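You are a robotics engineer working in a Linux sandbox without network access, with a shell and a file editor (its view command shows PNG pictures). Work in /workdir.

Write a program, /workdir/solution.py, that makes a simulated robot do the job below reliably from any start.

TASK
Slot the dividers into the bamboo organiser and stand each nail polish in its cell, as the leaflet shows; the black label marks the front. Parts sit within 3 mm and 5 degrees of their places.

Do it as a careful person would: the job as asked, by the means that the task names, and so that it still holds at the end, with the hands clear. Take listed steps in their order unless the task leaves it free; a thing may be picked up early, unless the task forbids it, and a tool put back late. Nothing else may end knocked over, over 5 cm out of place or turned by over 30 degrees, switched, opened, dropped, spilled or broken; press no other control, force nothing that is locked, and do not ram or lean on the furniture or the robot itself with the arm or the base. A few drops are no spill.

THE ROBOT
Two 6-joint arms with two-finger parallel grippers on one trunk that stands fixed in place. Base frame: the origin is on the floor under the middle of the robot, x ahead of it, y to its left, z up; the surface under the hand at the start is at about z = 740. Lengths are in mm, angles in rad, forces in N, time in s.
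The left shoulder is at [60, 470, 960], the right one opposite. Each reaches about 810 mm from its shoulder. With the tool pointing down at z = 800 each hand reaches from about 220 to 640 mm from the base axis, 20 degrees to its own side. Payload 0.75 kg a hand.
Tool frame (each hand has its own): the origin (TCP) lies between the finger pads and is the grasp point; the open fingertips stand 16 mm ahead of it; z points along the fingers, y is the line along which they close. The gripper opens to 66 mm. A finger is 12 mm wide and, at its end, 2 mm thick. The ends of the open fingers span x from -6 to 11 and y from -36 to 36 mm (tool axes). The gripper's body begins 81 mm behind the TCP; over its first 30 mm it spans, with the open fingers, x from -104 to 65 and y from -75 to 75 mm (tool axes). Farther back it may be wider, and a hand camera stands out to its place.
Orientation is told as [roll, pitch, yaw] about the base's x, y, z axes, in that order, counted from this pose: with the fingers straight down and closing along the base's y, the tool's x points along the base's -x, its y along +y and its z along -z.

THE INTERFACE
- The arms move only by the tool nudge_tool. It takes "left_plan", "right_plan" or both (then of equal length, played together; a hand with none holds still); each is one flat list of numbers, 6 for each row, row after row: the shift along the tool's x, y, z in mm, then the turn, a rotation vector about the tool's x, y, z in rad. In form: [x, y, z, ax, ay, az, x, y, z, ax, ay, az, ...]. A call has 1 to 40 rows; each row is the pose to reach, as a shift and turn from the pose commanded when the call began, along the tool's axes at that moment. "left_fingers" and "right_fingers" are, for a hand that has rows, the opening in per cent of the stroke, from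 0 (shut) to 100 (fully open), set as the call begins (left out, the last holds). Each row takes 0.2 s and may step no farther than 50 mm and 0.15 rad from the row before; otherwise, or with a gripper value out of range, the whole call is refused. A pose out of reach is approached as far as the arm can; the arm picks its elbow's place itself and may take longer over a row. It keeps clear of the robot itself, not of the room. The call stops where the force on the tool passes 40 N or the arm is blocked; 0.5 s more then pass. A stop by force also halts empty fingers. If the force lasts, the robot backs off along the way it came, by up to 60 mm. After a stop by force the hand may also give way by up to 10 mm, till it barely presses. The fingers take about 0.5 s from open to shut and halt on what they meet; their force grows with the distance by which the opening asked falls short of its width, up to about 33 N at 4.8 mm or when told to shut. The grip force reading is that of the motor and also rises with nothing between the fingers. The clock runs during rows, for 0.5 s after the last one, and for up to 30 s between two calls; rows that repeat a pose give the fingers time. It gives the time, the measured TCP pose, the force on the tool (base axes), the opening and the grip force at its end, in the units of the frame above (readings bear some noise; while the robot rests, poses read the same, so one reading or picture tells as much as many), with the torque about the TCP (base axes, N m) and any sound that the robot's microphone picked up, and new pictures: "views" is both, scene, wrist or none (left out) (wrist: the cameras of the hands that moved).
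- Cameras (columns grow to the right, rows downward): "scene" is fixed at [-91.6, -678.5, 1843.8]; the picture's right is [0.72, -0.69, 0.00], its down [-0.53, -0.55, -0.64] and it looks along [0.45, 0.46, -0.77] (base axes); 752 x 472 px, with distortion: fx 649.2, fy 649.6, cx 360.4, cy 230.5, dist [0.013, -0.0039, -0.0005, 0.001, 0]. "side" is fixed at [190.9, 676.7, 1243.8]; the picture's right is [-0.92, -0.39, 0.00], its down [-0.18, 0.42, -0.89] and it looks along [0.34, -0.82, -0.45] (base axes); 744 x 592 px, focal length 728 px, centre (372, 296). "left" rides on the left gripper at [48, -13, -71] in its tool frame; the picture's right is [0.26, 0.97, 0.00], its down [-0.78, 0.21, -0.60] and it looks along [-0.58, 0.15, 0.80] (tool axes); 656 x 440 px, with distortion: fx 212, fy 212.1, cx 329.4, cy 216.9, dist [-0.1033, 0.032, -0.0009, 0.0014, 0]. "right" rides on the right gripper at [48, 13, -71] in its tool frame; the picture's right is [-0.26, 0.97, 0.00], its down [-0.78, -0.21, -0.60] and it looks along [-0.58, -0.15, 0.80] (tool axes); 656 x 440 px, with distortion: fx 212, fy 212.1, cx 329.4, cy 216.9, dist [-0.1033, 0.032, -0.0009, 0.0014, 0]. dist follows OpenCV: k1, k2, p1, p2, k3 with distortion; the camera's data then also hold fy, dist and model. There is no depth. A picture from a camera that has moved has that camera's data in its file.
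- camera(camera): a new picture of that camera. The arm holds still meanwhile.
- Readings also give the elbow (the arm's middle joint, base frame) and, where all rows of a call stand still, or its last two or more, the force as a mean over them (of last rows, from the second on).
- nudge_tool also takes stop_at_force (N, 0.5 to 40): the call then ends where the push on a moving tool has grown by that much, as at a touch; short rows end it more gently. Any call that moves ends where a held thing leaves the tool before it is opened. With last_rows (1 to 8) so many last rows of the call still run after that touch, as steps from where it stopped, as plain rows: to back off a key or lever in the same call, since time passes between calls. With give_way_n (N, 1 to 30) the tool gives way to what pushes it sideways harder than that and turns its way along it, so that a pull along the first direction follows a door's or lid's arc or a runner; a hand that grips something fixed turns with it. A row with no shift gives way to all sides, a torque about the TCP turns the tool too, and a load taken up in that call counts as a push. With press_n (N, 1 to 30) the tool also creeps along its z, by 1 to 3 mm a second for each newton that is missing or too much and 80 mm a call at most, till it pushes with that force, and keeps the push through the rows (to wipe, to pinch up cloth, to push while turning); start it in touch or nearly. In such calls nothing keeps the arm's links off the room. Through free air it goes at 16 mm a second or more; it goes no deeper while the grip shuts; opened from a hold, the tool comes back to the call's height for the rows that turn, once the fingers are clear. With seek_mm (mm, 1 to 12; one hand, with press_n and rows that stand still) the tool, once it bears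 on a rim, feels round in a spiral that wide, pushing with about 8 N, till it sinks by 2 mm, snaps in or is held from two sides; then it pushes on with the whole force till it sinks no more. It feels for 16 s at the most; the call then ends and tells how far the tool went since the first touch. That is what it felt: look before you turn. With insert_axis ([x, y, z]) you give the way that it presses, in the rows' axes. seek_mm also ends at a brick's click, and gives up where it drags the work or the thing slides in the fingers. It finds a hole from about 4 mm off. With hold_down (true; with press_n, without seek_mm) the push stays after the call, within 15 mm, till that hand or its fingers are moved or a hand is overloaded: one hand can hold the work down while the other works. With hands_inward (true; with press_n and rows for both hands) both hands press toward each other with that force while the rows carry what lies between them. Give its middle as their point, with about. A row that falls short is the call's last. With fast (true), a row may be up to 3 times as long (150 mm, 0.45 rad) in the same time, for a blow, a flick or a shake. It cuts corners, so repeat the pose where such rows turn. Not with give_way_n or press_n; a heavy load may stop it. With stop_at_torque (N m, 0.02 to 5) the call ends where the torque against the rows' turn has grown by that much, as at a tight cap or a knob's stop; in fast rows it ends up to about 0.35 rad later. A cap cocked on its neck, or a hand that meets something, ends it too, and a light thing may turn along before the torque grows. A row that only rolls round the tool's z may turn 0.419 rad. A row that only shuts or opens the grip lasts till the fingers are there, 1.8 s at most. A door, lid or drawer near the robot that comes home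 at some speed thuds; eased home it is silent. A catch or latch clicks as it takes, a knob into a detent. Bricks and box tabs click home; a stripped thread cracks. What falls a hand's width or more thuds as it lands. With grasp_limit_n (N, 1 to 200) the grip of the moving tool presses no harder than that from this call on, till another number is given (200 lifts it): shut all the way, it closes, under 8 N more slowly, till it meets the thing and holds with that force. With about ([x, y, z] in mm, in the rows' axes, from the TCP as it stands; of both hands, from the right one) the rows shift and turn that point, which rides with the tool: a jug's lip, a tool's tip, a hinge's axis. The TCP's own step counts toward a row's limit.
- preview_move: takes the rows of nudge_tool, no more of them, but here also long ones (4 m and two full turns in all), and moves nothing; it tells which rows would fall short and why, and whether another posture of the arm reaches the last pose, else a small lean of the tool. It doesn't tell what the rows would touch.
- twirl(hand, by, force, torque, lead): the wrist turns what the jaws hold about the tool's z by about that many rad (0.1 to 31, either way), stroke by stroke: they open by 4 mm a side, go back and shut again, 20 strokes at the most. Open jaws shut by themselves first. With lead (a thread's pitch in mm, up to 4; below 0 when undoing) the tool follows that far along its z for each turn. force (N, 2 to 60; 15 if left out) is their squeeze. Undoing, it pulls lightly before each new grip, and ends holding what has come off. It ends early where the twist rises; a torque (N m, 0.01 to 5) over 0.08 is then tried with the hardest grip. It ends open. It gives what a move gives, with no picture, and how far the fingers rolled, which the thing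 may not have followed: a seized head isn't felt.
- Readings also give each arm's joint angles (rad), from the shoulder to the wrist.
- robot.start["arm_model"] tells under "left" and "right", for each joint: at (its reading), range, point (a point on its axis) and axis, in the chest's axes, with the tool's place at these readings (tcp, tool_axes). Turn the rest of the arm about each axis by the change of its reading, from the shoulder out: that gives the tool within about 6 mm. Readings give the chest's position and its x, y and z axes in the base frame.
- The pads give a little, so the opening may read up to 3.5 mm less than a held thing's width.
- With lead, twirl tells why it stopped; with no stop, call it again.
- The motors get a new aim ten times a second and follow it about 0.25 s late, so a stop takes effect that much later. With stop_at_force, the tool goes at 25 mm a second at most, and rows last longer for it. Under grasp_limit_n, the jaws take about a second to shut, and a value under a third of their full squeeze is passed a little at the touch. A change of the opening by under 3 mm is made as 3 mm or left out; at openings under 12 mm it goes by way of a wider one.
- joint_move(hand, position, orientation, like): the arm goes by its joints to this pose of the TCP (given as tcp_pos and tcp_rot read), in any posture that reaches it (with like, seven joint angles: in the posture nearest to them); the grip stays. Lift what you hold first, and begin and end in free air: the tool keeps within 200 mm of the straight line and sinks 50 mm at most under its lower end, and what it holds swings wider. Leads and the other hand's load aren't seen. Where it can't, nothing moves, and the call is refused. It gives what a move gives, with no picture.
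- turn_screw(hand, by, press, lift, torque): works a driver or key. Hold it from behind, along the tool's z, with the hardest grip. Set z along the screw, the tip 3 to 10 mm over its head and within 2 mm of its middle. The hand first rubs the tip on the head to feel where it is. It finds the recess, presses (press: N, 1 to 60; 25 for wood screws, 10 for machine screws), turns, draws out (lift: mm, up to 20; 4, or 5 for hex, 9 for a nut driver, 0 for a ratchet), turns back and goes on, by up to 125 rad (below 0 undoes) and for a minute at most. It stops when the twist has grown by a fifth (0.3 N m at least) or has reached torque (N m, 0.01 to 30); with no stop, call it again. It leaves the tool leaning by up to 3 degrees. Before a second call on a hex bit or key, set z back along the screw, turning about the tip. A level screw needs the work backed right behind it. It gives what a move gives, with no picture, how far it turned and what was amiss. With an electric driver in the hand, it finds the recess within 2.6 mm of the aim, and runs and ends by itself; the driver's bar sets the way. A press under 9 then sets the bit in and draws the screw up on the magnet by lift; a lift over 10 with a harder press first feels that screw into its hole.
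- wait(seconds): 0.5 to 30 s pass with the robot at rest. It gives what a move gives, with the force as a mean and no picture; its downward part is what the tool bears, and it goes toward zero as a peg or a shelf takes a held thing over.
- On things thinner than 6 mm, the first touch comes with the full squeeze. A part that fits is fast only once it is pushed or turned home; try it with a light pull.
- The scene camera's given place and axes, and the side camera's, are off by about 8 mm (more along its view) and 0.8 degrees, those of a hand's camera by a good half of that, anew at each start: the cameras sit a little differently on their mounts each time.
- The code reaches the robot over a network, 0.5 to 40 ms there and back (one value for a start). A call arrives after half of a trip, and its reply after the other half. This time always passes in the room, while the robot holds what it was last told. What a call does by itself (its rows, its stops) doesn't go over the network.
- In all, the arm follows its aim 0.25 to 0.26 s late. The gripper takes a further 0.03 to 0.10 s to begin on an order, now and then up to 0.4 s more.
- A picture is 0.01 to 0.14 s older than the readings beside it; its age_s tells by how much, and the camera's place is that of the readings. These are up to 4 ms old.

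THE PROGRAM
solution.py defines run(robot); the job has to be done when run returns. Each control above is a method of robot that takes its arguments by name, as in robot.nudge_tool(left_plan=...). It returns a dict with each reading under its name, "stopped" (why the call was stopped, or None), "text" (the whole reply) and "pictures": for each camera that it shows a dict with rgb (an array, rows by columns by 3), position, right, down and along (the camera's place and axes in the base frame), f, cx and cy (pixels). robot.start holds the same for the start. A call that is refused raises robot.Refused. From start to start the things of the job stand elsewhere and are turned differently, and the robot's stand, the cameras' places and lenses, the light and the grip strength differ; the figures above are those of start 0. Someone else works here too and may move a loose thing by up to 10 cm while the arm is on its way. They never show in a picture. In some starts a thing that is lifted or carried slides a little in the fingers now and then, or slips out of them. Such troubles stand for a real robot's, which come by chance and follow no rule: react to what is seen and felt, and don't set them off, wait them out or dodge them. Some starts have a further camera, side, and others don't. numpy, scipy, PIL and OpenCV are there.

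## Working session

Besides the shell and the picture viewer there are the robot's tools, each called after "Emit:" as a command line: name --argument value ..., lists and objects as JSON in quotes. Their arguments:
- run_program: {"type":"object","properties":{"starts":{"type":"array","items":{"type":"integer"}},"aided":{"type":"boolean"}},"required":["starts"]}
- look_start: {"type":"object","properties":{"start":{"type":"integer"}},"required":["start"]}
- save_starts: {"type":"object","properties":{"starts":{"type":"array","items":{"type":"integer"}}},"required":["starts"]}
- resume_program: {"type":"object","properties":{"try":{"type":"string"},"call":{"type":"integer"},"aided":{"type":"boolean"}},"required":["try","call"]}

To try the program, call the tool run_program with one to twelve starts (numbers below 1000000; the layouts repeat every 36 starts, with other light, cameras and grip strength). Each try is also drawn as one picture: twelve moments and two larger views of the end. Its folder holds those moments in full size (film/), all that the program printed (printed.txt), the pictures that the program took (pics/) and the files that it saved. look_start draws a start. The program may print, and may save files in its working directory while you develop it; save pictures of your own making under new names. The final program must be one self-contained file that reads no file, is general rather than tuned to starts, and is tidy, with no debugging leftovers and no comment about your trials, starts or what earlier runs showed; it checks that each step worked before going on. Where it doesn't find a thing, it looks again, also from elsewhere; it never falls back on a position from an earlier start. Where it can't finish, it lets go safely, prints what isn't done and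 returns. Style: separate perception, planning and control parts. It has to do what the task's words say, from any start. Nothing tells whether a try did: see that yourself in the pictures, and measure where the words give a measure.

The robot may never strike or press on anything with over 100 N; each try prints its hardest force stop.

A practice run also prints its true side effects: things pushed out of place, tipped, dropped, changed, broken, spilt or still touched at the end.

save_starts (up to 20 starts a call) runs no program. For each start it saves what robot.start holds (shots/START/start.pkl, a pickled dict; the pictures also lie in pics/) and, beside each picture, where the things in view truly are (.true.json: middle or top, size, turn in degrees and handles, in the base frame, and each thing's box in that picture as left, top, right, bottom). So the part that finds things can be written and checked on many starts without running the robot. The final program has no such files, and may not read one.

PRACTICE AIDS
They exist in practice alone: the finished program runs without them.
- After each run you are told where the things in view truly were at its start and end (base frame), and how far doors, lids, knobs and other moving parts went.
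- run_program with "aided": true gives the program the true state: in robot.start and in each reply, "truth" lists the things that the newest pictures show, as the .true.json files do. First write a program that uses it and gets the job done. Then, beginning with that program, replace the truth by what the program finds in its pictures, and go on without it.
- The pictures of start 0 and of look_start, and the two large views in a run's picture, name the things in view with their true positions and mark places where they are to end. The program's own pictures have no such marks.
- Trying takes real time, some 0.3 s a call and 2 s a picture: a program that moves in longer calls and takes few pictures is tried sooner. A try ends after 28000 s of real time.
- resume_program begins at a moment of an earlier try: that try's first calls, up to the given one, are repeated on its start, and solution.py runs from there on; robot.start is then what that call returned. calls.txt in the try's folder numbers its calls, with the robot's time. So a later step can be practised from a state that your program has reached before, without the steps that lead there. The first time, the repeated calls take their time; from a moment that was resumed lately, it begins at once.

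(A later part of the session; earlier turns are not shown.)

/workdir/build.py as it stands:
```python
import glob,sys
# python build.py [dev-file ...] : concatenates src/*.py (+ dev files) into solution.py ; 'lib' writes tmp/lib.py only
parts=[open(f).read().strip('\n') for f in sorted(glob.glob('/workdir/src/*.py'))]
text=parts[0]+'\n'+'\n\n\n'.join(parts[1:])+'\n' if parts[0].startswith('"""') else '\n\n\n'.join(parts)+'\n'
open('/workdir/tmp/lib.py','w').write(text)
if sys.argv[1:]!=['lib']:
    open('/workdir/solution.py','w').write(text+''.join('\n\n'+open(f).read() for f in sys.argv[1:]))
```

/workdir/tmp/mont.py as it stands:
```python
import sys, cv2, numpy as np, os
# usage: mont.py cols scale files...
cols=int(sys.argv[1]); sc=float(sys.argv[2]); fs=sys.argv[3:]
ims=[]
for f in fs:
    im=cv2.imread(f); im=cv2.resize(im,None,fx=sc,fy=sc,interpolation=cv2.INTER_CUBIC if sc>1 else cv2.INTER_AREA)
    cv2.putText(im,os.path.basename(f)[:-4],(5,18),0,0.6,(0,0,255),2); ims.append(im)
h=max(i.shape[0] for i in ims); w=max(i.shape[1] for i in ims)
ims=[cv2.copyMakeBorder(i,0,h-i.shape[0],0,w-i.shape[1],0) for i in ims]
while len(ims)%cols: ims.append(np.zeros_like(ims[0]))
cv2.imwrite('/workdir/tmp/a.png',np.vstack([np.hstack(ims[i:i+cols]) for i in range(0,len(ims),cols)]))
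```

```bash
cd /workdir && cp -r src tmp/src_046 && python build.py dev/hooks.py && cat dev/opts.json && cat dev/hooks.py | head -120
```

```text
{"slip":[52,65,3.0],"only":["divider 1","divider 2","divider 3","divider 4","divider 5","divider 6","divider 7"]}
# ---- development hooks (not part of the final program)
import pickle as _pk, os as _os, copy as _copy, time as _time, traceback as _tb
np.set_printoptions(precision=2,suppress=True,linewidth=200)
import json as _json, builtins as _b
_OPT=_json.load(open('/workdir/dev/opts.json'))
_out=open('dbg.txt','w')
def print(*a,**k): _b.print(*a,file=_out,flush=True,**k)
_S=dict(n=0,log=[],looks=[],fits=[],truth=None,moves=[])
class _Robot:
    def __init__(s,r): s.r=r; s.start=r.start; s.Refused=r.Refused; _S['reply']=r.start
    def __getattr__(s,k):
        f=getattr(s.r,k)
        def g(**kw):
            o=f(**kw); _S['n']+=1
            _S['log'].append((k,kw,{a:b for a,b in o.items() if a!='pictures'}))
            if 'time' in o: _S['reply']=o
            if o.get('truth'): _S['truth']=o['truth']
            if 'out of reach' in o['text'] or 'thud' in o['text'] or 'sound' in o['text'] or 'heard' in o['text']: print('[%d] !!'%_S['n'],k,o['stopped'],[l for l in o['text'].split('\n') if not l.startswith(('left_','right_','chest','time'))and 'joints allow' not in l])
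            return o
        return g
def _versus(names):
    sc=_S.get('scene'); T=_S['truth']; org=[t for t in T or [] if 'organiser' in t['name']]
    if not org or not sc.knows('organiser'): return ''
    O=flat_pose(*org[0]['centre'][:2],740,np.radians(org[0]['yaw']+90)); out=''
    for n in dict.fromkeys(names):
        if n in('organiser','rack') or not sc.knows(n) or n in sc.lost or (sc.parent(n) in('table','rack') and sc.is_upright(n)): continue
        e=apply(sc.pose(n,'organiser'),Z*(39 if n in CELLS else -20)); w=apply(O,e)
        t=min([t for t in T if ('bottle' in t['name'])==(n in CELLS)],key=lambda t:np.linalg.norm(t['centre']-w))
        out+='| %s true-est %s tilt %s'%(n[:3]+n[-1],(t['centre']-w).round(1),t['tilt'])
    return out
def _flush():
    if _S['fits']:
        v=_S['fits'][0][0]; im=cv2.resize(v.rgb[:,:,::-1].astype(np.uint8),None,fx=1.5,fy=1.5,interpolation=cv2.INTER_CUBIC); txt=''
        for _,name,f in _S['fits']:
            txt+=' %s %.2f/%d s%.1f'%(name[:3]+name[-1],f.share,f.in_view,getattr(f,'surprise',-1))
            for p,g in zip(getattr(f,'pixels',[]),getattr(f,'good',[])): cv2.circle(im,tuple(int(round(16*c)) for c in (p+.5)*1.5-.5),14,(255,0,0) if g else (0,0,255),-1,cv2.LINE_AA,4)
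        cv2.putText(im,'%d'%v.n+txt[:110],(5,im.shape[0]-8),0,0.55,(0,255,255),1,cv2.LINE_AA); cv2.imwrite('d%03d.jpg'%v.n,im,[1,88])
        print('   [%d] %s:%s'%(v.n,v.camera[:5],txt[:150]),_versus([n for _,n,f in _S['fits']]))
    _S['fits']=[]
_fit=Scene.fit
def _fit2(self,view,name):
    f=_fit(self,view,name)
    if _S['fits'] and _S['fits'][0][0] is not view: _flush()
    _S['fits'].append((view,name,f)); return f
Scene.fit=_fit2
_look=Body.look
def _look2(self,cameras):
    _flush(); vs=_look(self,cameras); _S['scene']=self.scene
    sc=_copy.copy(self.scene); sc.frames={k:_copy.copy(f) for k,f in sc.frames.items()}; sc.covariance=sc.covariance.copy()
    for k in ('angles','opening','shapes'): setattr(sc,k,dict(getattr(sc,k)))
    for i,v in enumerate(vs):
        v.n=_S['n']-len(vs)+1+i
        _S['looks'].append((v.n,cameras[i],{k:(dict(vars(f),chain=None),type(f).__name__) for k,f in sc.frames.items()},sc.covariance.astype(np.float32),sc.angles,sc.opening,list(sc.shapes),set(sc.lost)))
    return vs
Body.look=_look2
_follow=Body.follow
def _follow2(self,goals,free=True,**kw):
    _flush(); n0=_S['n']; want={s:self.arms[s].solve(g[-1]) if len(g)<6 else self.arms[s].course(g)[-1] for s,g in goals.items()}; q0={s:self.arms[s].angles for s in goals}
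    r=_follow(self,goals,free,**kw)
    for s,g in goals.items():
        a=self.arms[s]; _S['moves'].append((_S['n'],s,free,q0[s],want[s],a.angles,a.aim,a.way,gap(g[-1],a.tool)))
    return r
Body.follow=_follow2
_mis=Job.misfit
def _mis2(self,name,slot):
    import sys as _s
    _flush(); m=_mis(self,name,slot); print('      %-11s along %.1f side %s up %s F %s'%(_s._getframe(1).f_code.co_name,m[0,0],m[1].round(1),m[2].round(1),_S['reply']['left_ft_force'])); return m
Job.misfit=_mis2
_err=Job.error
def _err2(self,c):
    import sys as _s
    _flush(); m=_err(self,c)
    if m<20: print('      error %s %.1f'%(c,m),(self.scene.pose(c,'organiser')[:3,3]-PARTS[c][:3,3]).round(1))
    return m
Job.error=_err2
def _desc(p): return '%s z-axis %s x-axis %s'%(p[:3,3].round(),p[:3,2].round(2),p[:3,0].round(2))
_pg=plan_grip
def plan_grip(scene,chain,name,failed):
    g=_pg(scene,chain,name,failed); _flush()
    print('      grip',name,_desc(scene.pose(name)),None if g is None else 'open %.0f width %.0f crowd %.0f held %s tilt %.0f'%(g.opening,g.width,crowding(g,scene.obstacles(name)),(inverse(scene.pose(name))@g.tool)[:3,3].round(),np.degrees(tilt_of(inverse(scene.pose(name))@g.tool)))); return g
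_pr=plan_rest
def plan_rest(scene,side,outlines,tried):
    r=_pr(scene,side,outlines,tried); _flush(); print('      rest',None if r is None else _desc(r)); return r
_su=Scene.suspect
def _su2(self,views,name,near,radius):
    r=_su(self,views,name,near,radius); _flush(); print('      suspect',len(r),_desc(r[0][0]) if r else ''); return r
Scene.suspect=_su2
def _dropper(method):
    f=getattr(Job,method)
    def g(self,name,*a):
        d=_OPT.get('drop',{}).get(name)
        if d:
            frame,x,y,z,yaw,tilt,roll=d.pop(0); side=hand_for(name)
            base=np.eye(4) if frame=='base' else self.scene.pose(frame)
            T=base@pose((x,y,z),turn(Z,np.radians(yaw))@turn(X,np.radians(roll)))@tool_pose((0,0,0),0,np.radians(tilt))
            self.travel({side:shifted(T,Z*30),other_hand(side):lookout_pose(other_hand(side),*LOOKOUTS[-1])},clear=120); self.body.move({side:T})
            print('[%d] INJECTED DROP'%_S['n']); self.body.fingers({side:66}); self.lift([side],70); self.body.fingers({side:0})
        return f(self,name,*a)
    setattr(Job,method,g)
_dropper('hover'); _dropper('put_bottle')
_tk=Job.take
_rng=np.random.default_rng(int(_time.time()*1000)%100000); _slipped=set()
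def _tk2(self,name):
    _tk(self,name); sl=_OPT.get('slip'); side=hand_for(name)
    if sl and name not in _slipped:
        _slipped.add(name); h=_rng.uniform(sl[0],sl[1]); T=self.raised(side,self.body.tool(side),h)
        T=T@twist_pose(np.r_[_rng.normal(0,sl[2],2),0,_rng.normal(0,0.012*sl[2],3)])
        self.body.move({side:T},step=15,free=False); print('[%d] INJECTED DROP %s h=%.0f'%(_S['n'],name,h))
        self.body.fingers({side:self.scene.opening[side]+9}); self.lift([side],25); self.body.fingers({side:0})
Job.take=_tk2
_at=Job.attempt
def _at2(self,step,*a,**k):
    try: return _at(self,step,*a,**k)
    except Trouble:
        if 'go on' not in _OPT or not a or not isinstance(a[0],str): raise
        print('[%d] GAVE UP Error'%_S['n'],a[0]); _OPT['only']=[n for n in _OPT.get('only',PARTS) if n!=a[0]]
        for s in SIDES:
            if self.scene.held(s): self.body.fingers({s:66}); self.scene.lose(self.scene.held(s))
Job.attempt=_at2
_ins=Job.inspect
```

Emit:
run_program --starts '[192,174,176,177,173,171]' --aided true

```text
start 192: the program ran to its end; ended at 1208 s after 597 calls; force stops 0; side effects: none; picture: runs/046_start192/film.png
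truly, at the start (base frame, mm): long divider middle [547.0, 325.0, 765.0], turned 4.0 degrees; long divider middle [552.0, 260.0, 765.0], turned 4.0 degrees; long divider middle [557.0, 194.0, 765.0], turned 4.0 degrees; short divider middle [544.0, 358.0, 765.0], turned 4.0 degrees; short divider middle [549.0, 293.0, 765.0], turned 4.0 degrees; short divider middle [555.0, 227.0, 765.0], turned 4.0 degrees; short divider middle [560.0, 161.0, 765.0], turned 4.0 degrees; nail polish bottle middle [592.0, -337.0, 784.0], turned -90.0 degrees; nail polish bottle middle [528.0, -263.0, 784.0], turned -90.0 degrees; nail polish bottle middle [464.0, -337.0, 784.0], turned -90.0 degrees; nail polish bottle middle [656.0, -263.0, 784.0], turned -90.0 degrees; nail polish bottle middle [464.0, -263.0, 784.0], turned -90.0 degrees; nail polish bottle middle [528.0, -337.0, 784.0], turned -90.0 degrees; nail polish bottle middle [592.0, -263.0, 784.0], turned -90.0 degrees; bamboo organiser middle [540.0, -40.0, 763.0], turned -90.0 degrees; divider tray middle [552.0, 260.0, 749.0], turned -86.0 degrees
truly, at the end (base frame, mm): long divider middle [276.0, -23.0, 766.0], turned -102.0 degrees; long divider middle [325.0, -33.0, 766.0], turned -102.0 degrees; long divider middle [375.0, -44.0, 766.0], turned -102.0 degrees; short divider middle [547.0, 358.0, 765.0], turned 4.0 degrees; short divider middle [549.0, 292.0, 765.0], turned 5.0 degrees; short divider middle [339.0, 91.0, 788.0], turned 163.0 degrees; short divider middle [341.0, 42.0, 766.0], turned -12.0 degrees; nail polish bottle middle [592.0, -337.0, 784.0], turned -90.0 degrees; nail polish bottle middle [528.0, -263.0, 784.0], turned -90.0 degrees; nail polish bottle middle [464.0, -337.0, 784.0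], turned -90.0 degrees; nail polish bottle middle [656.0, -263.0, 784.0], turned -90.0 degrees; nail polish bottle middle [464.0, -263.0, 784.0], turned -90.0 degrees; nail polish bottle middle [528.0, -337.0, 784.0], turned -90.0 degrees; nail polish bottle middle [592.0, -263.0, 784.0], turned -90.0 degrees; white tray middle [560.0, -300.0, 745.0], turned -90.0 degrees; divider tray middle [552.0, 259.0, 749.0], turned -85.0 degrees
Stopped: short divider 3 is not in the fingers. Not in place: short divider 3, short divider 5, short divider
calls 597 looks 232 real 1271 cpu 197

start 174: the program ran to its end; ended at 1080 s after 544 calls; force stops 1, the hardest at 40 N; side effects: none; picture: runs/046_start174/film.png
truly, at the start (base frame, mm): long divider middle [567.0, 423.0, 765.0], turned -5.0 degrees; long divider middle [562.0, 357.0, 765.0], turned -5.0 degrees; long divider middle [556.0, 292.0, 765.0], turned -5.0 degrees; short divider middle [570.0, 456.0, 765.0], turned -5.0 degrees; short divider middle [564.0, 390.0, 765.0], turned -5.0 degrees; short divider middle [559.0, 325.0, 765.0], turned -5.0 degrees; short divider middle [553.0, 259.0, 765.0], turned -5.0 degrees; nail polish bottle middle [592.0, -237.0, 784.0], turned -90.0 degrees; nail polish bottle middle [528.0, -163.0, 784.0], turned -90.0 degrees; nail polish bottle middle [464.0, -237.0, 784.0], turned -90.0 degrees; nail polish bottle middle [656.0, -163.0, 784.0], turned -90.0 degrees; nail polish bottle middle [464.0, -163.0, 784.0], turned -90.0 degrees; nail polish bottle middle [528.0, -237.0, 784.0], turned -90.0 degrees; nail polish bottle middle [592.0, -163.0, 784.0], turned -90.0 degrees; bamboo organiser middle [540.0, 60.0, 763.0], turned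 -90.0 degrees; white tray middle [560.0, -200.0, 745.0], turned -90.0 degrees
truly, at the end (base frame, mm): long divider middle [485.0, 59.0, 766.0], turned -90.0 degrees; long divider middle [536.0, 59.0, 766.0], turned -90.0 degrees; long divider middle [587.0, 59.0, 766.0], turned -90.0 degrees; short divider middle [537.0, -17.0, 766.0], turned 0.0 degrees; short divider middle [536.0, 34.0, 766.0], turned 0.0 degrees; short divider middle [536.0, 85.0, 766.0], turned -180.0 degrees; short divider middle [536.0, 136.0, 766.0], turned 0.0 degrees; nail polish bottle middle [592.0, -237.0, 784.0], turned -90.0 degrees; nail polish bottle middle [528.0, -163.0, 784.0], turned -90.0 degrees; nail polish bottle middle [464.0, -237.0, 784.0], turned -90.0 degrees; nail polish bottle middle [656.0, -163.0, 784.0], turned -90.0 degrees; nail polish bottle middle [464.0, -163.0, 784.0], turned -90.0 degrees; nail polish bottle middle [528.0, -237.0, 784.0], turned -90.0 degrees; nail polish bottle middle [592.0, -163.0, 784.0], turned -90.0 degrees; divider tray middle [566.0, 386.0, 749.0], turned -97.0 degrees; white tray middle [560.0, -200.0, 745.0], turned -90.0 degrees
calls 544 looks 188 real 1179 cpu 134

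start 176: the program ran to its end; ended at 1475 s after 707 calls; force stops 0; side effects: none; picture: runs/046_start176/film.png
truly, at the start (base frame, mm): long divider middle [559.0, 349.0, 765.0], turned 1.0 degrees; long divider middle [560.0, 283.0, 765.0], turned 1.0 degrees; long divider middle [562.0, 217.0, 765.0], turned 1.0 degrees; short divider middle [558.0, 382.0, 765.0], turned 1.0 degrees; short divider middle [559.0, 316.0, 765.0], turned 1.0 degrees; short divider middle [561.0, 250.0, 765.0], turned 1.0 degrees; short divider middle [562.0, 184.0, 765.0], turned 1.0 degrees; nail polish bottle middle [592.0, -337.0, 784.0], turned -90.0 degrees; nail polish bottle middle [528.0, -263.0, 784.0], turned -90.0 degrees; nail polish bottle middle [464.0, -337.0, 784.0], turned -90.0 degrees; nail polish bottle middle [656.0, -263.0, 784.0], turned -90.0 degrees; nail polish bottle middle [464.0, -263.0, 784.0], turned -90.0 degrees; nail polish bottle middle [528.0, -337.0, 784.0], turned -90.0 degrees; nail polish bottle middle [592.0, -263.0, 784.0], turned -90.0 degrees; divider tray middle [560.0, 283.0, 749.0], turned -89.0 degrees; bamboo organiser middle [540.0, -40.0, 763.0], turned -90.0 degrees
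truly, at the end (base frame, mm): long divider middle [485.0, -38.0, 766.0], turned -91.0 degrees; long divider middle [536.0, -39.0, 766.0], turned -91.0 degrees; long divider middle [587.0, -40.0, 766.0], turned -91.0 degrees; short divider middle [536.0, -116.0, 766.0], turned 179.0 degrees; short divider middle [536.0, -65.0, 766.0], turned -1.0 degrees; short divider middle [536.0, -14.0, 766.0], turned 179.0 degrees; short divider middle [537.0, 38.0, 766.0], turned -1.0 degrees; nail polish bottle middle [592.0, -337.0, 784.0], turned -90.0 degrees; nail polish bottle middle [528.0, -263.0, 784.0], turned -90.0 degrees; nail polish bottle middle [464.0, -337.0, 784.0], turned -90.0 degrees; nail polish bottle middle [656.0, -263.0, 784.0], turned -90.0 degrees; nail polish bottle middle [464.0, -263.0, 784.0], turned -90.0 degrees; nail polish bottle middle [528.0, -337.0, 784.0], turned -90.0 degrees; nail polish bottle middle [592.0, -263.0, 784.0], turned -90.0 degrees; divider tray middle [536.0, 256.0, 749.0], turned -107.0 degrees; white tray middle [560.0, -300.0, 745.0], turned -90.0 degrees
calls 707 looks 256 real 1687 cpu 249

start 177: the program ran to its end; ended at 1156 s after 583 calls; force stops 0; side effects: none; picture: runs/046_start177/film.png
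truly, at the start (base frame, mm): long divider middle [564.0, 386.0, 765.0], turned 1.0 degrees; long divider middle [564.0, 320.0, 765.0], turned 1.0 degrees; long divider middle [565.0, 254.0, 765.0], turned 1.0 degrees; short divider middle [564.0, 419.0, 765.0], turned 1.0 degrees; short divider middle [564.0, 353.0, 765.0], turned 1.0 degrees; short divider middle [565.0, 287.0, 765.0], turned 1.0 degrees; short divider middle [565.0, 221.0, 765.0], turned 1.0 degrees; nail polish bottle middle [592.0, -287.0, 784.0], turned -90.0 degrees; nail polish bottle middle [528.0, -213.0, 784.0], turned -90.0 degrees; nail polish bottle middle [464.0, -287.0, 784.0], turned -90.0 degrees; nail polish bottle middle [656.0, -213.0, 784.0], turned -90.0 degrees; nail polish bottle middle [464.0, -213.0, 784.0], turned -90.0 degrees; nail polish bottle middle [528.0, -287.0, 784.0], turned -90.0 degrees; nail polish bottle middle [592.0, -213.0, 784.0], turned -90.0 degrees; divider tray middle [564.0, 320.0, 749.0], turned -89.0 degrees; bamboo organiser middle [540.0, 10.0, 763.0], turned -90.0 degrees
truly, at the end (base frame, mm): long divider middle [485.0, 5.0, 766.0], turned -89.0 degrees; long divider middle [536.0, 6.0, 766.0], turned -89.0 degrees; long divider middle [587.0, 6.0, 766.0], turned -89.0 degrees; short divider middle [537.0, -71.0, 766.0], turned 0.0 degrees; short divider middle [536.0, -19.0, 766.0], turned 1.0 degrees; short divider middle [536.0, 32.0, 766.0], turned 1.0 degrees; short divider middle [535.0, 82.0, 766.0], turned 0.0 degrees; nail polish bottle middle [592.0, -287.0, 784.0], turned -90.0 degrees; nail polish bottle middle [528.0, -213.0, 784.0], turned -90.0 degrees; nail polish bottle middle [464.0, -287.0, 784.0], turned -90.0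 degrees; nail polish bottle middle [656.0, -213.0, 784.0], turned -90.0 degrees; nail polish bottle middle [464.0, -213.0, 784.0], turned -90.0 degrees; nail polish bottle middle [528.0, -287.0, 784.0], turned -90.0 degrees; nail polish bottle middle [592.0, -213.0, 784.0], turned -90.0 degrees; divider tray middle [564.0, 324.0, 749.0], turned -90.0 degrees; white tray middle [560.0, -250.0, 745.0], turned -90.0 degrees
calls 583 looks 204 real 1271 cpu 140

start 173: the program ran to its end; ended at 1006 s after 499 calls; force stops 0; side effects: none; picture: runs/046_start173/film.png
truly, at the start (base frame, mm): long divider middle [565.0, 321.0, 765.0], turned 0.0 degrees; long divider middle [565.0, 255.0, 765.0], turned 0.0 degrees; long divider middle [565.0, 189.0, 765.0], turned 0.0 degrees; short divider middle [565.0, 354.0, 765.0], turned 0.0 degrees; short divider middle [565.0, 288.0, 765.0], turned 0.0 degrees; short divider middle [565.0, 222.0, 765.0], turned 0.0 degrees; short divider middle [565.0, 156.0, 765.0], turned 0.0 degrees; nail polish bottle middle [592.0, -337.0, 784.0], turned -90.0 degrees; nail polish bottle middle [528.0, -263.0, 784.0], turned -90.0 degrees; nail polish bottle middle [464.0, -337.0, 784.0], turned -90.0 degrees; nail polish bottle middle [656.0, -263.0, 784.0], turned -90.0 degrees; nail polish bottle middle [464.0, -263.0, 784.0], turned -90.0 degrees; nail polish bottle middle [528.0, -337.0, 784.0], turned -90.0 degrees; nail polish bottle middle [592.0, -263.0, 784.0], turned -90.0 degrees; divider tray middle [565.0, 255.0, 749.0], turned -90.0 degrees; bamboo organiser middle [540.0, -40.0, 763.0], turned -90.0 degrees
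truly, at the end (base frame, mm): long divider middle [486.0, -43.0, 766.0], turned -90.0 degrees; long divider middle [537.0, -43.0, 766.0], turned -90.0 degrees; long divider middle [588.0, -44.0, 766.0], turned 90.0 degrees; short divider middle [536.0, -120.0, 766.0], turned 180.0 degrees; short divider middle [537.0, -69.0, 766.0], turned 0.0 degrees; short divider middle [538.0, -18.0, 766.0], turned 0.0 degrees; short divider middle [537.0, 33.0, 766.0], turned 180.0 degrees; nail polish bottle middle [592.0, -337.0, 784.0], turned -90.0 degrees; nail polish bottle middle [528.0, -263.0, 784.0], turned -90.0 degrees; nail polish bottle middle [464.0, -337.0, 784.0], turned -90.0 degrees; nail polish bottle middle [656.0, -263.0, 784.0], turned -90.0 degrees; nail polish bottle middle [464.0, -263.0, 784.0], turned -90.0 degrees; nail polish bottle middle [528.0, -337.0, 784.0], turned -90.0 degrees; nail polish bottle middle [592.0, -263.0, 784.0], turned -90.0 degrees; white tray middle [560.0, -300.0, 745.0], turned -90.0 degrees; divider tray middle [565.0, 256.0, 749.0], turned -90.0 degrees
calls 499 looks 169 real 1109 cpu 120

start 171: the program ran to its end; ended at 1202 s after 581 calls; force stops 0; side effects: none; picture: runs/046_start171/film.png
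truly, at the start (base frame, mm): long divider middle [566.0, 373.0, 765.0], turned 2.0 degrees; long divider middle [568.0, 307.0, 765.0], turned 2.0 degrees; long divider middle [571.0, 241.0, 765.0], turned 2.0 degrees; short divider middle [564.0, 406.0, 765.0], turned 2.0 degrees; short divider middle [567.0, 340.0, 765.0], turned 2.0 degrees; short divider middle [570.0, 274.0, 765.0], turned 2.0 degrees; short divider middle [572.0, 208.0, 765.0], turned 2.0 degrees; nail polish bottle middle [592.0, -287.0, 784.0], turned -90.0 degrees; nail polish bottle middle [528.0, -213.0, 784.0], turned -90.0 degrees; nail polish bottle middle [464.0, -287.0, 784.0], turned -90.0 degrees; nail polish bottle middle [656.0, -213.0, 784.0], turned -90.0 degrees; nail polish bottle middle [464.0, -213.0, 784.0], turned -90.0 degrees; nail polish bottle middle [528.0, -287.0, 784.0], turned -90.0 degrees; nail polish bottle middle [592.0, -213.0, 784.0], turned -90.0 degrees; bamboo organiser middle [540.0, 10.0, 763.0], turned -90.0 degrees; divider tray middle [568.0, 307.0, 749.0], turned -88.0 degrees
truly, at the end (base frame, mm): long divider middle [486.0, 7.0, 766.0], turned -90.0 degrees; long divider middle [537.0, 7.0, 766.0], turned -90.0 degrees; long divider middle [588.0, 7.0, 766.0], turned -90.0 degrees; short divider middle [536.0, -69.0, 766.0], turned 180.0 degrees; short divider middle [537.0, -19.0, 766.0], turned 0.0 degrees; short divider middle [537.0, 32.0, 766.0], turned 180.0 degrees; short divider middle [538.0, 84.0, 766.0], turned 0.0 degrees; nail polish bottle middle [592.0, -287.0, 784.0], turned -90.0 degrees; nail polish bottle middle [528.0, -213.0, 784.0], turned -90.0 degrees; nail polish bottle middle [464.0, -287.0, 784.0], turned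 -90.0 degrees; nail polish bottle middle [656.0, -213.0, 784.0], turned -90.0 degrees; nail polish bottle middle [464.0, -213.0, 784.0], turned -90.0 degrees; nail polish bottle middle [528.0, -287.0, 784.0], turned -90.0 degrees; nail polish bottle middle [592.0, -213.0, 784.0], turned -90.0 degrees; divider tray middle [568.0, 307.0, 749.0], turned -88.0 degrees; white tray middle [560.0, -250.0, 745.0], turned -90.0 degrees
calls 581 looks 198 real 1331 cpu 156
```

```bash
cd /workdir && python tmp/ev.py 046 | cut -c1-220
```

```text
== 046_start171
[33] d2: 60°F-118c <65 anew> 0°F3c HOME
[102] d4: 59°F-118c <135 anew> 0°F3c HOME
[175] d6: 0°F-118c <206 anew> 0°F3c <235 groove> HOME
[264] d1: 91°E-73c7 <296 anew> 90°F25c9 HOME
[336] d3: 88°E22c <369 anew> 90°F25c8 HOME
[410] d5: 90°E-29c8 <441 anew> 90°F-25c10 94°F-25c3 HOME
[483] d7: 88°E-29c <515 anew> 90°F0c7 <532 anew> 0°F-22c HOME
== 046_start173
[33] d2: 89°E-125c <66 anew> 90°F26c8 HOME
[106] d4: 23°F118c <137 anew> 0°F3c HOME
[174] d6: 8°F3c16 HOME
[229] d1: 106°E29c 106°E29c <262 anew> 90°F-25c7 94°F-25c1 HOME
[305] d3: 0°F-19c HOME
[352] d5: 0°F-22c HOME
[398] d7: 88°E29c <430 anew> 90°F26c8 94°F26c3 <449 anew> 0°F-19c HOME
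== 046_start174
[40] d2: 0°F3c7 HOME
[87] d4: 24°F118c <118 anew> 0°F3c HOME
[155] d6: 31°F-118c6 <186 anew> 0°F3c HOME
[223] d1: 0°F-22c HOME
[270] d3: 88°E-29c <303 anew> 90°F-25c9 HOME
[344] d5: 0°F-22c HOME
[390] d7: 89°E22c 89°E22c <414 N> 89°E-29c 89°E-29c <435 N> 89°E-29c 89°E73c <456 FORCE> 90°E-29c 90°E22c <486 anew> 90°F26c9 94°F26c1 HOME
== 046_start176
[33] d2: 60°E-128c12 <66 anew> 90°F28c8 <87 anew> 0°F3c <109 groove> <130 groove> HOME
[159] d4: 61°E-121c <190 anew> 90°F0c16 95°F0c6 <212 anew> 0°F3c HOME
[248] d6: 68°F-118c <279 anew> 0°F3c HOME
[316] d1: 0°F-22c HOME
[370] d3: 87°E22c <402 anew> 90°F-26c9 HOME
[443] d5: 92°E-22c13 <474 anew> 90°F-26c10 94°F-26c HOME
[518] d7: 91°E-29c 91°E-29c <543 SLIP> 101°E22c 101°E22c <574 moved> <609 NF> 99°E73c <652 anew> 90°F20c16 94°F20c8 HOME
== 046_start177
[36] d2: 0°F3c12 HOME
[92] d4: 90°E-121c15 <123 anew> 90°F0c16 94°F0c12 <146 anew> 0°F3c HOME
[183] d6: 59°F-119c7 <214 anew> 0°F3c HOME
[255] d1: 91°E22c <286 anew> 90°F25c9 94°F25c2 <298 N> 91°F-96c20 <328 anew> 0°F-22c HOME
[368] d3: 91°E-92c8 <399 anew> 90°F-25c8 94°F-25c3 HOME
[443] d5: 90°E22c3 <474 anew> 90°F25c10 94°F25c HOME
[516] d7: 0°F19c HOME
== 046_start192
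[33] d2: 59°F-102c20 <65 anew> 0°F3c HOME
[101] d4: 0°F3c7 HOME
[151] d6: 31°F-118c22 <182 anew> 0°F3c HOME
[220] d1: 0°F-22c <239 SLIP> 0°F-22c HOME
[284] d3: 88°E22c <316 anew> 90°F-25c8 94°F-25c <329 N> <365 NF> <399 NF> <433 NF> 95°F-25c54 <453 N> <489 NF> <523 NF> <557 NF> 93°E-99c68 <584 anew> 90°F-25c17 95°F-25c25 <594 N> STOPPED
```

```bash
cd /workdir && cat tmp/show.sh; bash tmp/show.sh 046_start192 316 366 all | cut -c1-230 | head -90
```

```text
#!/bin/bash
# show.sh run from to [all]
awk -v a=$2 -v b=$3 'match($0,/\[[0-9]+\]/) && RSTART<5 {n=substr($0,RSTART+1,RLENGTH-2)+0} n>=a && n<=b' /workdir/runs/$1/dbg.txt | if [ -n "$4" ]; then cat; else grep -v "^   \[\|is_in_gr\|  error       along\|  push_home"; fi | cut -c1-170
[316] TROUBLE short divider 3 cannot be brought to its place as it is held
      is_in_grooves along 12.6 side [84.  84.1] up [2.2 2.1] F [1.2, -2.5, -5.9]
[316] t=633 take divider 3
      grip divider 3 [371. 128. 790.] z-axis [ 0.16  0.99 -0.  ] x-axis [ 0.99 -0.16  0.01] open 52 width 5 crowd 8 held [-25.  -4. -18.] tilt -0
   [319] left : orgr 0.93/689 s-1.0 div3 0.87/222 s-1.0 div3 0.87/223 s-1.0 div3 0.64/228 s-1.0 | div3 true-est [-0.2 -2.7 -2.3] tilt 90
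   [321] left : orgr 0.93/661 s-1.0 div3 0.83/248 s-1.0 div3 0.84/247 s-1.0 div3 0.64/254 s-1.0 | div3 true-est [-0.3 -2.3 -1.6] tilt 90
      grip divider 3 [371. 132. 790.] z-axis [ 0.18  0.98 -0.07] x-axis [ 0.98 -0.18  0.  ] open 52 width 5 crowd 0 held [-25.  -2. -18.] tilt -0
   [323] left : orgr 0.93/680 s-1.0 div3 0.84/238 s-1.0 div3 0.86/238 s-1.0 div3 0.66/242 s-1.0 | div3 true-est [-0.4 -1.8 -1.1] tilt 90
   [325] left : orgr 0.94/670 s-1.0 div3 0.84/249 s-1.0 div3 0.84/249 s-1.0 div3 0.64/255 s-1.0 | div3 true-est [-0.4 -1.7 -1. ] tilt 90
[329] TROUBLE short divider 3 is not in the fingers
[331] t=665 seek divider 3
   [333] left : orgr 0.71/629 s-1.0 orgr 0.45/720 s-1.0 orgr 0.44/592 s-1.0 orgr 0.54/447 s-1.0 orgr 0.70/629 s-1.0 rack 0.95/189 s-1.0 div3 0.07/44 s-1.0 div3 0.22/ 
   [335] left : orgr 0.68/641 s-1.0 orgr 0.32/789 s-1.0 orgr 0.44/587 s-1.0 orgr 0.63/437 s-1.0 orgr 0.35/878 s-1.0 rack 0.88/190 s-1.0 div3 0.11/53 s-1.0 div3 0.30/ 
   [337] left : orgr 0.68/649 s-1.0 orgr 0.37/836 s-1.0 orgr 0.43/629 s-1.0 orgr 0.58/435 s-1.0 orgr 0.34/885 s-1.0 rack 0.93/225 s-1.0 div3 0.06/31 s-1.0 div3 0.06/ 
      suspect 2 [780. -58. 787.] z-axis [-0.33 -0.28 -0.9 ] x-axis [-0.17 -0.92  0.35]
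   [339] left : orgr 0.00/0 s-1.0 rack 0.00/0 s-1.0 div3 0.00/0 s-1.0 div3 0.00/0 s-1.0 div3 0.29/149 s-1.0 div3 0.26/148 s-1.0 
   [341] left : orgr 0.00/0 s-1.0 rack 0.00/0 s-1.0 div3 0.00/0 s-1.0 div3 0.00/0 s-1.0 div3 0.41/161 s-1.0 div3 0.35/176 s-1.0 
   [343] left : orgr 0.00/0 s-1.0 rack 0.00/0 s-1.0 div3 0.00/0 s-1.0 div3 0.00/0 s-1.0 div3 0.32/147 s-1.0 div3 0.32/153 s-1.0 
      suspect 2 [775.  60. 810.] z-axis [0.25 0.02 0.97] x-axis [ 0.    1.   -0.02]
   [345] left : orgr 0.00/0 s-1.0 rack 0.95/292 s-1.0 div3 0.05/101 s-1.0 div3 0.00/0 s-1.0 div3 0.41/29 s-1.0 div3 0.45/22 s-1.0 
   [347] left : orgr 0.55/60 s-1.0 orgr 0.00/0 s-1.0 orgr 0.17/388 s-1.0 orgr 0.74/39 s-1.0 orgr 0.41/111 s-1.0 rack 0.98/291 s-1.0 div3 0.06/165 s-1.0 div3 0.00/0 s 
   [349] left : orgr 0.78/589 s-1.0 orgr 0.39/267 s-1.0 orgr 0.51/855 s-1.0 orgr 0.64/507 s-1.0 orgr 0.78/589 s-1.0 rack 0.93/214 s-1.0 div3 0.02/87 s-1.0 div3 0.26/ 
   [351] left : orgr 0.83/1078 s-1.0 rack 0.87/144 s-1.0 div3 0.01/79 s-1.0 div3 0.08/141 s-1.0 div3 0.22/77 s-1.0 div3 0.30/84 s-1.0 
   [353] left : orgr 0.00/0 s-1.0 rack 0.94/125 s-1.0 div3 0.10/112 s-1.0 div3 0.00/0 s-1.0 div3 0.00/0 s-1.0 div3 0.00/0 s-1.0 
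      suspect 2 [790.  77. 807.] z-axis [ 0.4  -0.02  0.92] x-axis [ 0.27 -0.95 -0.14]
   [355] left : orgr 0.00/0 s-1.0 rack 0.91/23 s-1.0 div3 0.00/59 s-1.0 div3 0.00/0 s-1.0 div3 0.33/126 s-1.0 div3 0.31/140 s-1.0 
   [357] left : orgr 0.00/0 s-1.0 rack 0.00/0 s-1.0 div3 0.00/0 s-1.0 div3 0.00/0 s-1.0 div3 0.30/158 s-1.0 div3 0.34/161 s-1.0 
   [359] left : orgr 0.00/0 s-1.0 rack 0.00/0 s-1.0 div3 0.06/47 s-1.0 div3 0.00/0 s-1.0 div3 0.26/154 s-1.0 div3 0.30/149 s-1.0 
      suspect 2 [759.  75. 783.] z-axis [-0.69 -0.1  -0.72] x-axis [ 0.19  0.93 -0.31]
   [361] left : orgr 0.00/0 s-1.0 rack 0.88/33 s-1.0 div3 0.00/60 s-1.0 div3 0.00/0 s-1.0 div3 0.28/120 s-1.0 div3 0.30/121 s-1.0 
   [363] left : orgr 0.00/0 s-1.0 rack 0.00/0 s-1.0 div3 0.00/0 s-1.0 div3 0.00/0 s-1.0 div3 0.39/120 s-1.0 div3 0.37/123 s-1.0 
   [365] left : orgr 0.00/0 s-1.0 rack 0.00/0 s-1.0 div3 0.05/41 s-1.0 div3 0.00/0 s-1.0 div3 0.31/122 s-1.0 div3 0.30/112 s-1.0 
      suspect 2 [756.  75. 784.] z-axis [-0.76 -0.07 -0.64] x-axis [ 0.18  0.93 -0.31]
[365] TROUBLE short divider 3 is not to be found
[365] t=734 seek divider 3
```

```bash
cd /workdir && python tmp/mont.py 2 0.9 runs/046_start192/d325.jpg runs/046_start192/d333.jpg runs/046_start192/d335.jpg runs/046_start192/d337.jpg; bash tmp/show.sh 046_start192 433 600 | cut -c1-230 | head -70
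```

```text
      suspect 2 [754.  76. 785.] z-axis [-0.78 -0.05 -0.62] x-axis [ 0.17  0.94 -0.29]
[433] TROUBLE short divider 3 is not to be found
[433] t=871 seek divider 3
      suspect 1 [366. 121. 788.] z-axis [ 0.08  0.99 -0.09] x-axis [-1.    0.08 -0.01]
[445] t=896 take divider 3
      grip divider 3 [366. 120. 787.] z-axis [ 0.08  0.99 -0.1 ] x-axis [-1.    0.08 -0.01] open 52 width 5 crowd 54 held [-25.   2. -18.] tilt -0
[453] TROUBLE short divider 3 is not in the fingers
[455] t=919 seek divider 3
      suspect 2 [787. -64. 784.] z-axis [-0.26 -0.32 -0.91] x-axis [-0.19 -0.91  0.37]
      suspect 2 [770.  49. 821.] z-axis [0.35 0.08 0.93] x-axis [-0.   -1.    0.09]
      suspect 2 [701.  92. 812.] z-axis [-0.63  0.06 -0.78] x-axis [ 0.48  0.82 -0.32]
      suspect 2 [757.  73. 784.] z-axis [-0.81 -0.02 -0.58] x-axis [ 0.18  0.94 -0.28]
      suspect 2 [754.  77. 787.] z-axis [-0.78 -0.05 -0.62] x-axis [ 0.18  0.94 -0.3 ]
[489] TROUBLE short divider 3 is not to be found
[489] t=988 seek divider 3
      suspect 2 [784. -62. 785.] z-axis [-0.32 -0.29 -0.9 ] x-axis [-0.17 -0.92  0.35]
      suspect 2 [763.  32. 818.] z-axis [0.19 0.06 0.98] x-axis [-0.18  0.98 -0.02]
      suspect 2 [687. 115. 823.] z-axis [-0.63  0.13 -0.77] x-axis [ 0.67  0.59 -0.45]
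      suspect 2 [751.  75. 787.] z-axis [-0.89 -0.03 -0.45] x-axis [ 0.13  0.94 -0.32]
      suspect 2 [757.  74. 784.] z-axis [-0.77 -0.07 -0.63] x-axis [ 0.17  0.93 -0.31]
[523] TROUBLE short divider 3 is not to be found
[523] t=1056 seek divider 3
      suspect 2 [789. -64. 783.] z-axis [-0.26 -0.33 -0.91] x-axis [-0.24 -0.89  0.4 ]
      suspect 2 [774.  61. 811.] z-axis [0.25 0.03 0.97] x-axis [ 0.03  1.   -0.04]
      suspect 2 [785.  70. 764.] z-axis [-0.33 -0.04 -0.94] x-axis [ 0.29 -0.95 -0.06]
      suspect 2 [753.  77. 787.] z-axis [-0.82 -0.02 -0.56] x-axis [ 0.18  0.94 -0.3 ]
      suspect 2 [754.  76. 786.] z-axis [-0.8  -0.04 -0.6 ] x-axis [ 0.19  0.93 -0.32]
[557] TROUBLE short divider 3 is not to be found
[557] t=1123 seek divider 3
      suspect 1 [363.  90. 790.] z-axis [ 0.12  0.99 -0.02] x-axis [-0.99  0.12 -0.  ]
[569] t=1149 take divider 3
      grip divider 3 [363.  90. 789.] z-axis [ 0.12  0.99 -0.06] x-axis [-0.99  0.12 -0.01] open 56 width 40 crowd 68 held [-99.  12. -20.] tilt -180
[577] t=1167 hover divider 3
[577] t=1167 set_down left
      rest [346. 121. 790.] z-axis [0.18 0.98 0.  ] x-axis [-0.98  0.18 -0.01]
[584] TROUBLE short divider 3 cannot be brought to its place as it is held
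[584] t=1180 take divider 3
      grip divider 3 [346. 121. 790.] z-axis [0.18 0.98 0.  ] x-axis [-0.98  0.18 -0.01] open 52 width 5 crowd 17 held [-25.   4. -18.] tilt -0
      grip divider 3 [348. 125. 788.] z-axis [ 0.19  0.98 -0.1 ] x-axis [-0.98  0.19 -0.01] open 52 width 5 crowd 25 held [-25.   2. -18.] tilt -0
[594] TROUBLE short divider 3 is not in the fingers
Stopped: short divider 3 is not in the fingers. Not in place: short divider 3, short divider 5, short divider 7, the red bottle, the orange bottle, the yellow bottle, the
[596] t=1201 withdraw
calls 597 looks 232 real 1271 cpu 197
```

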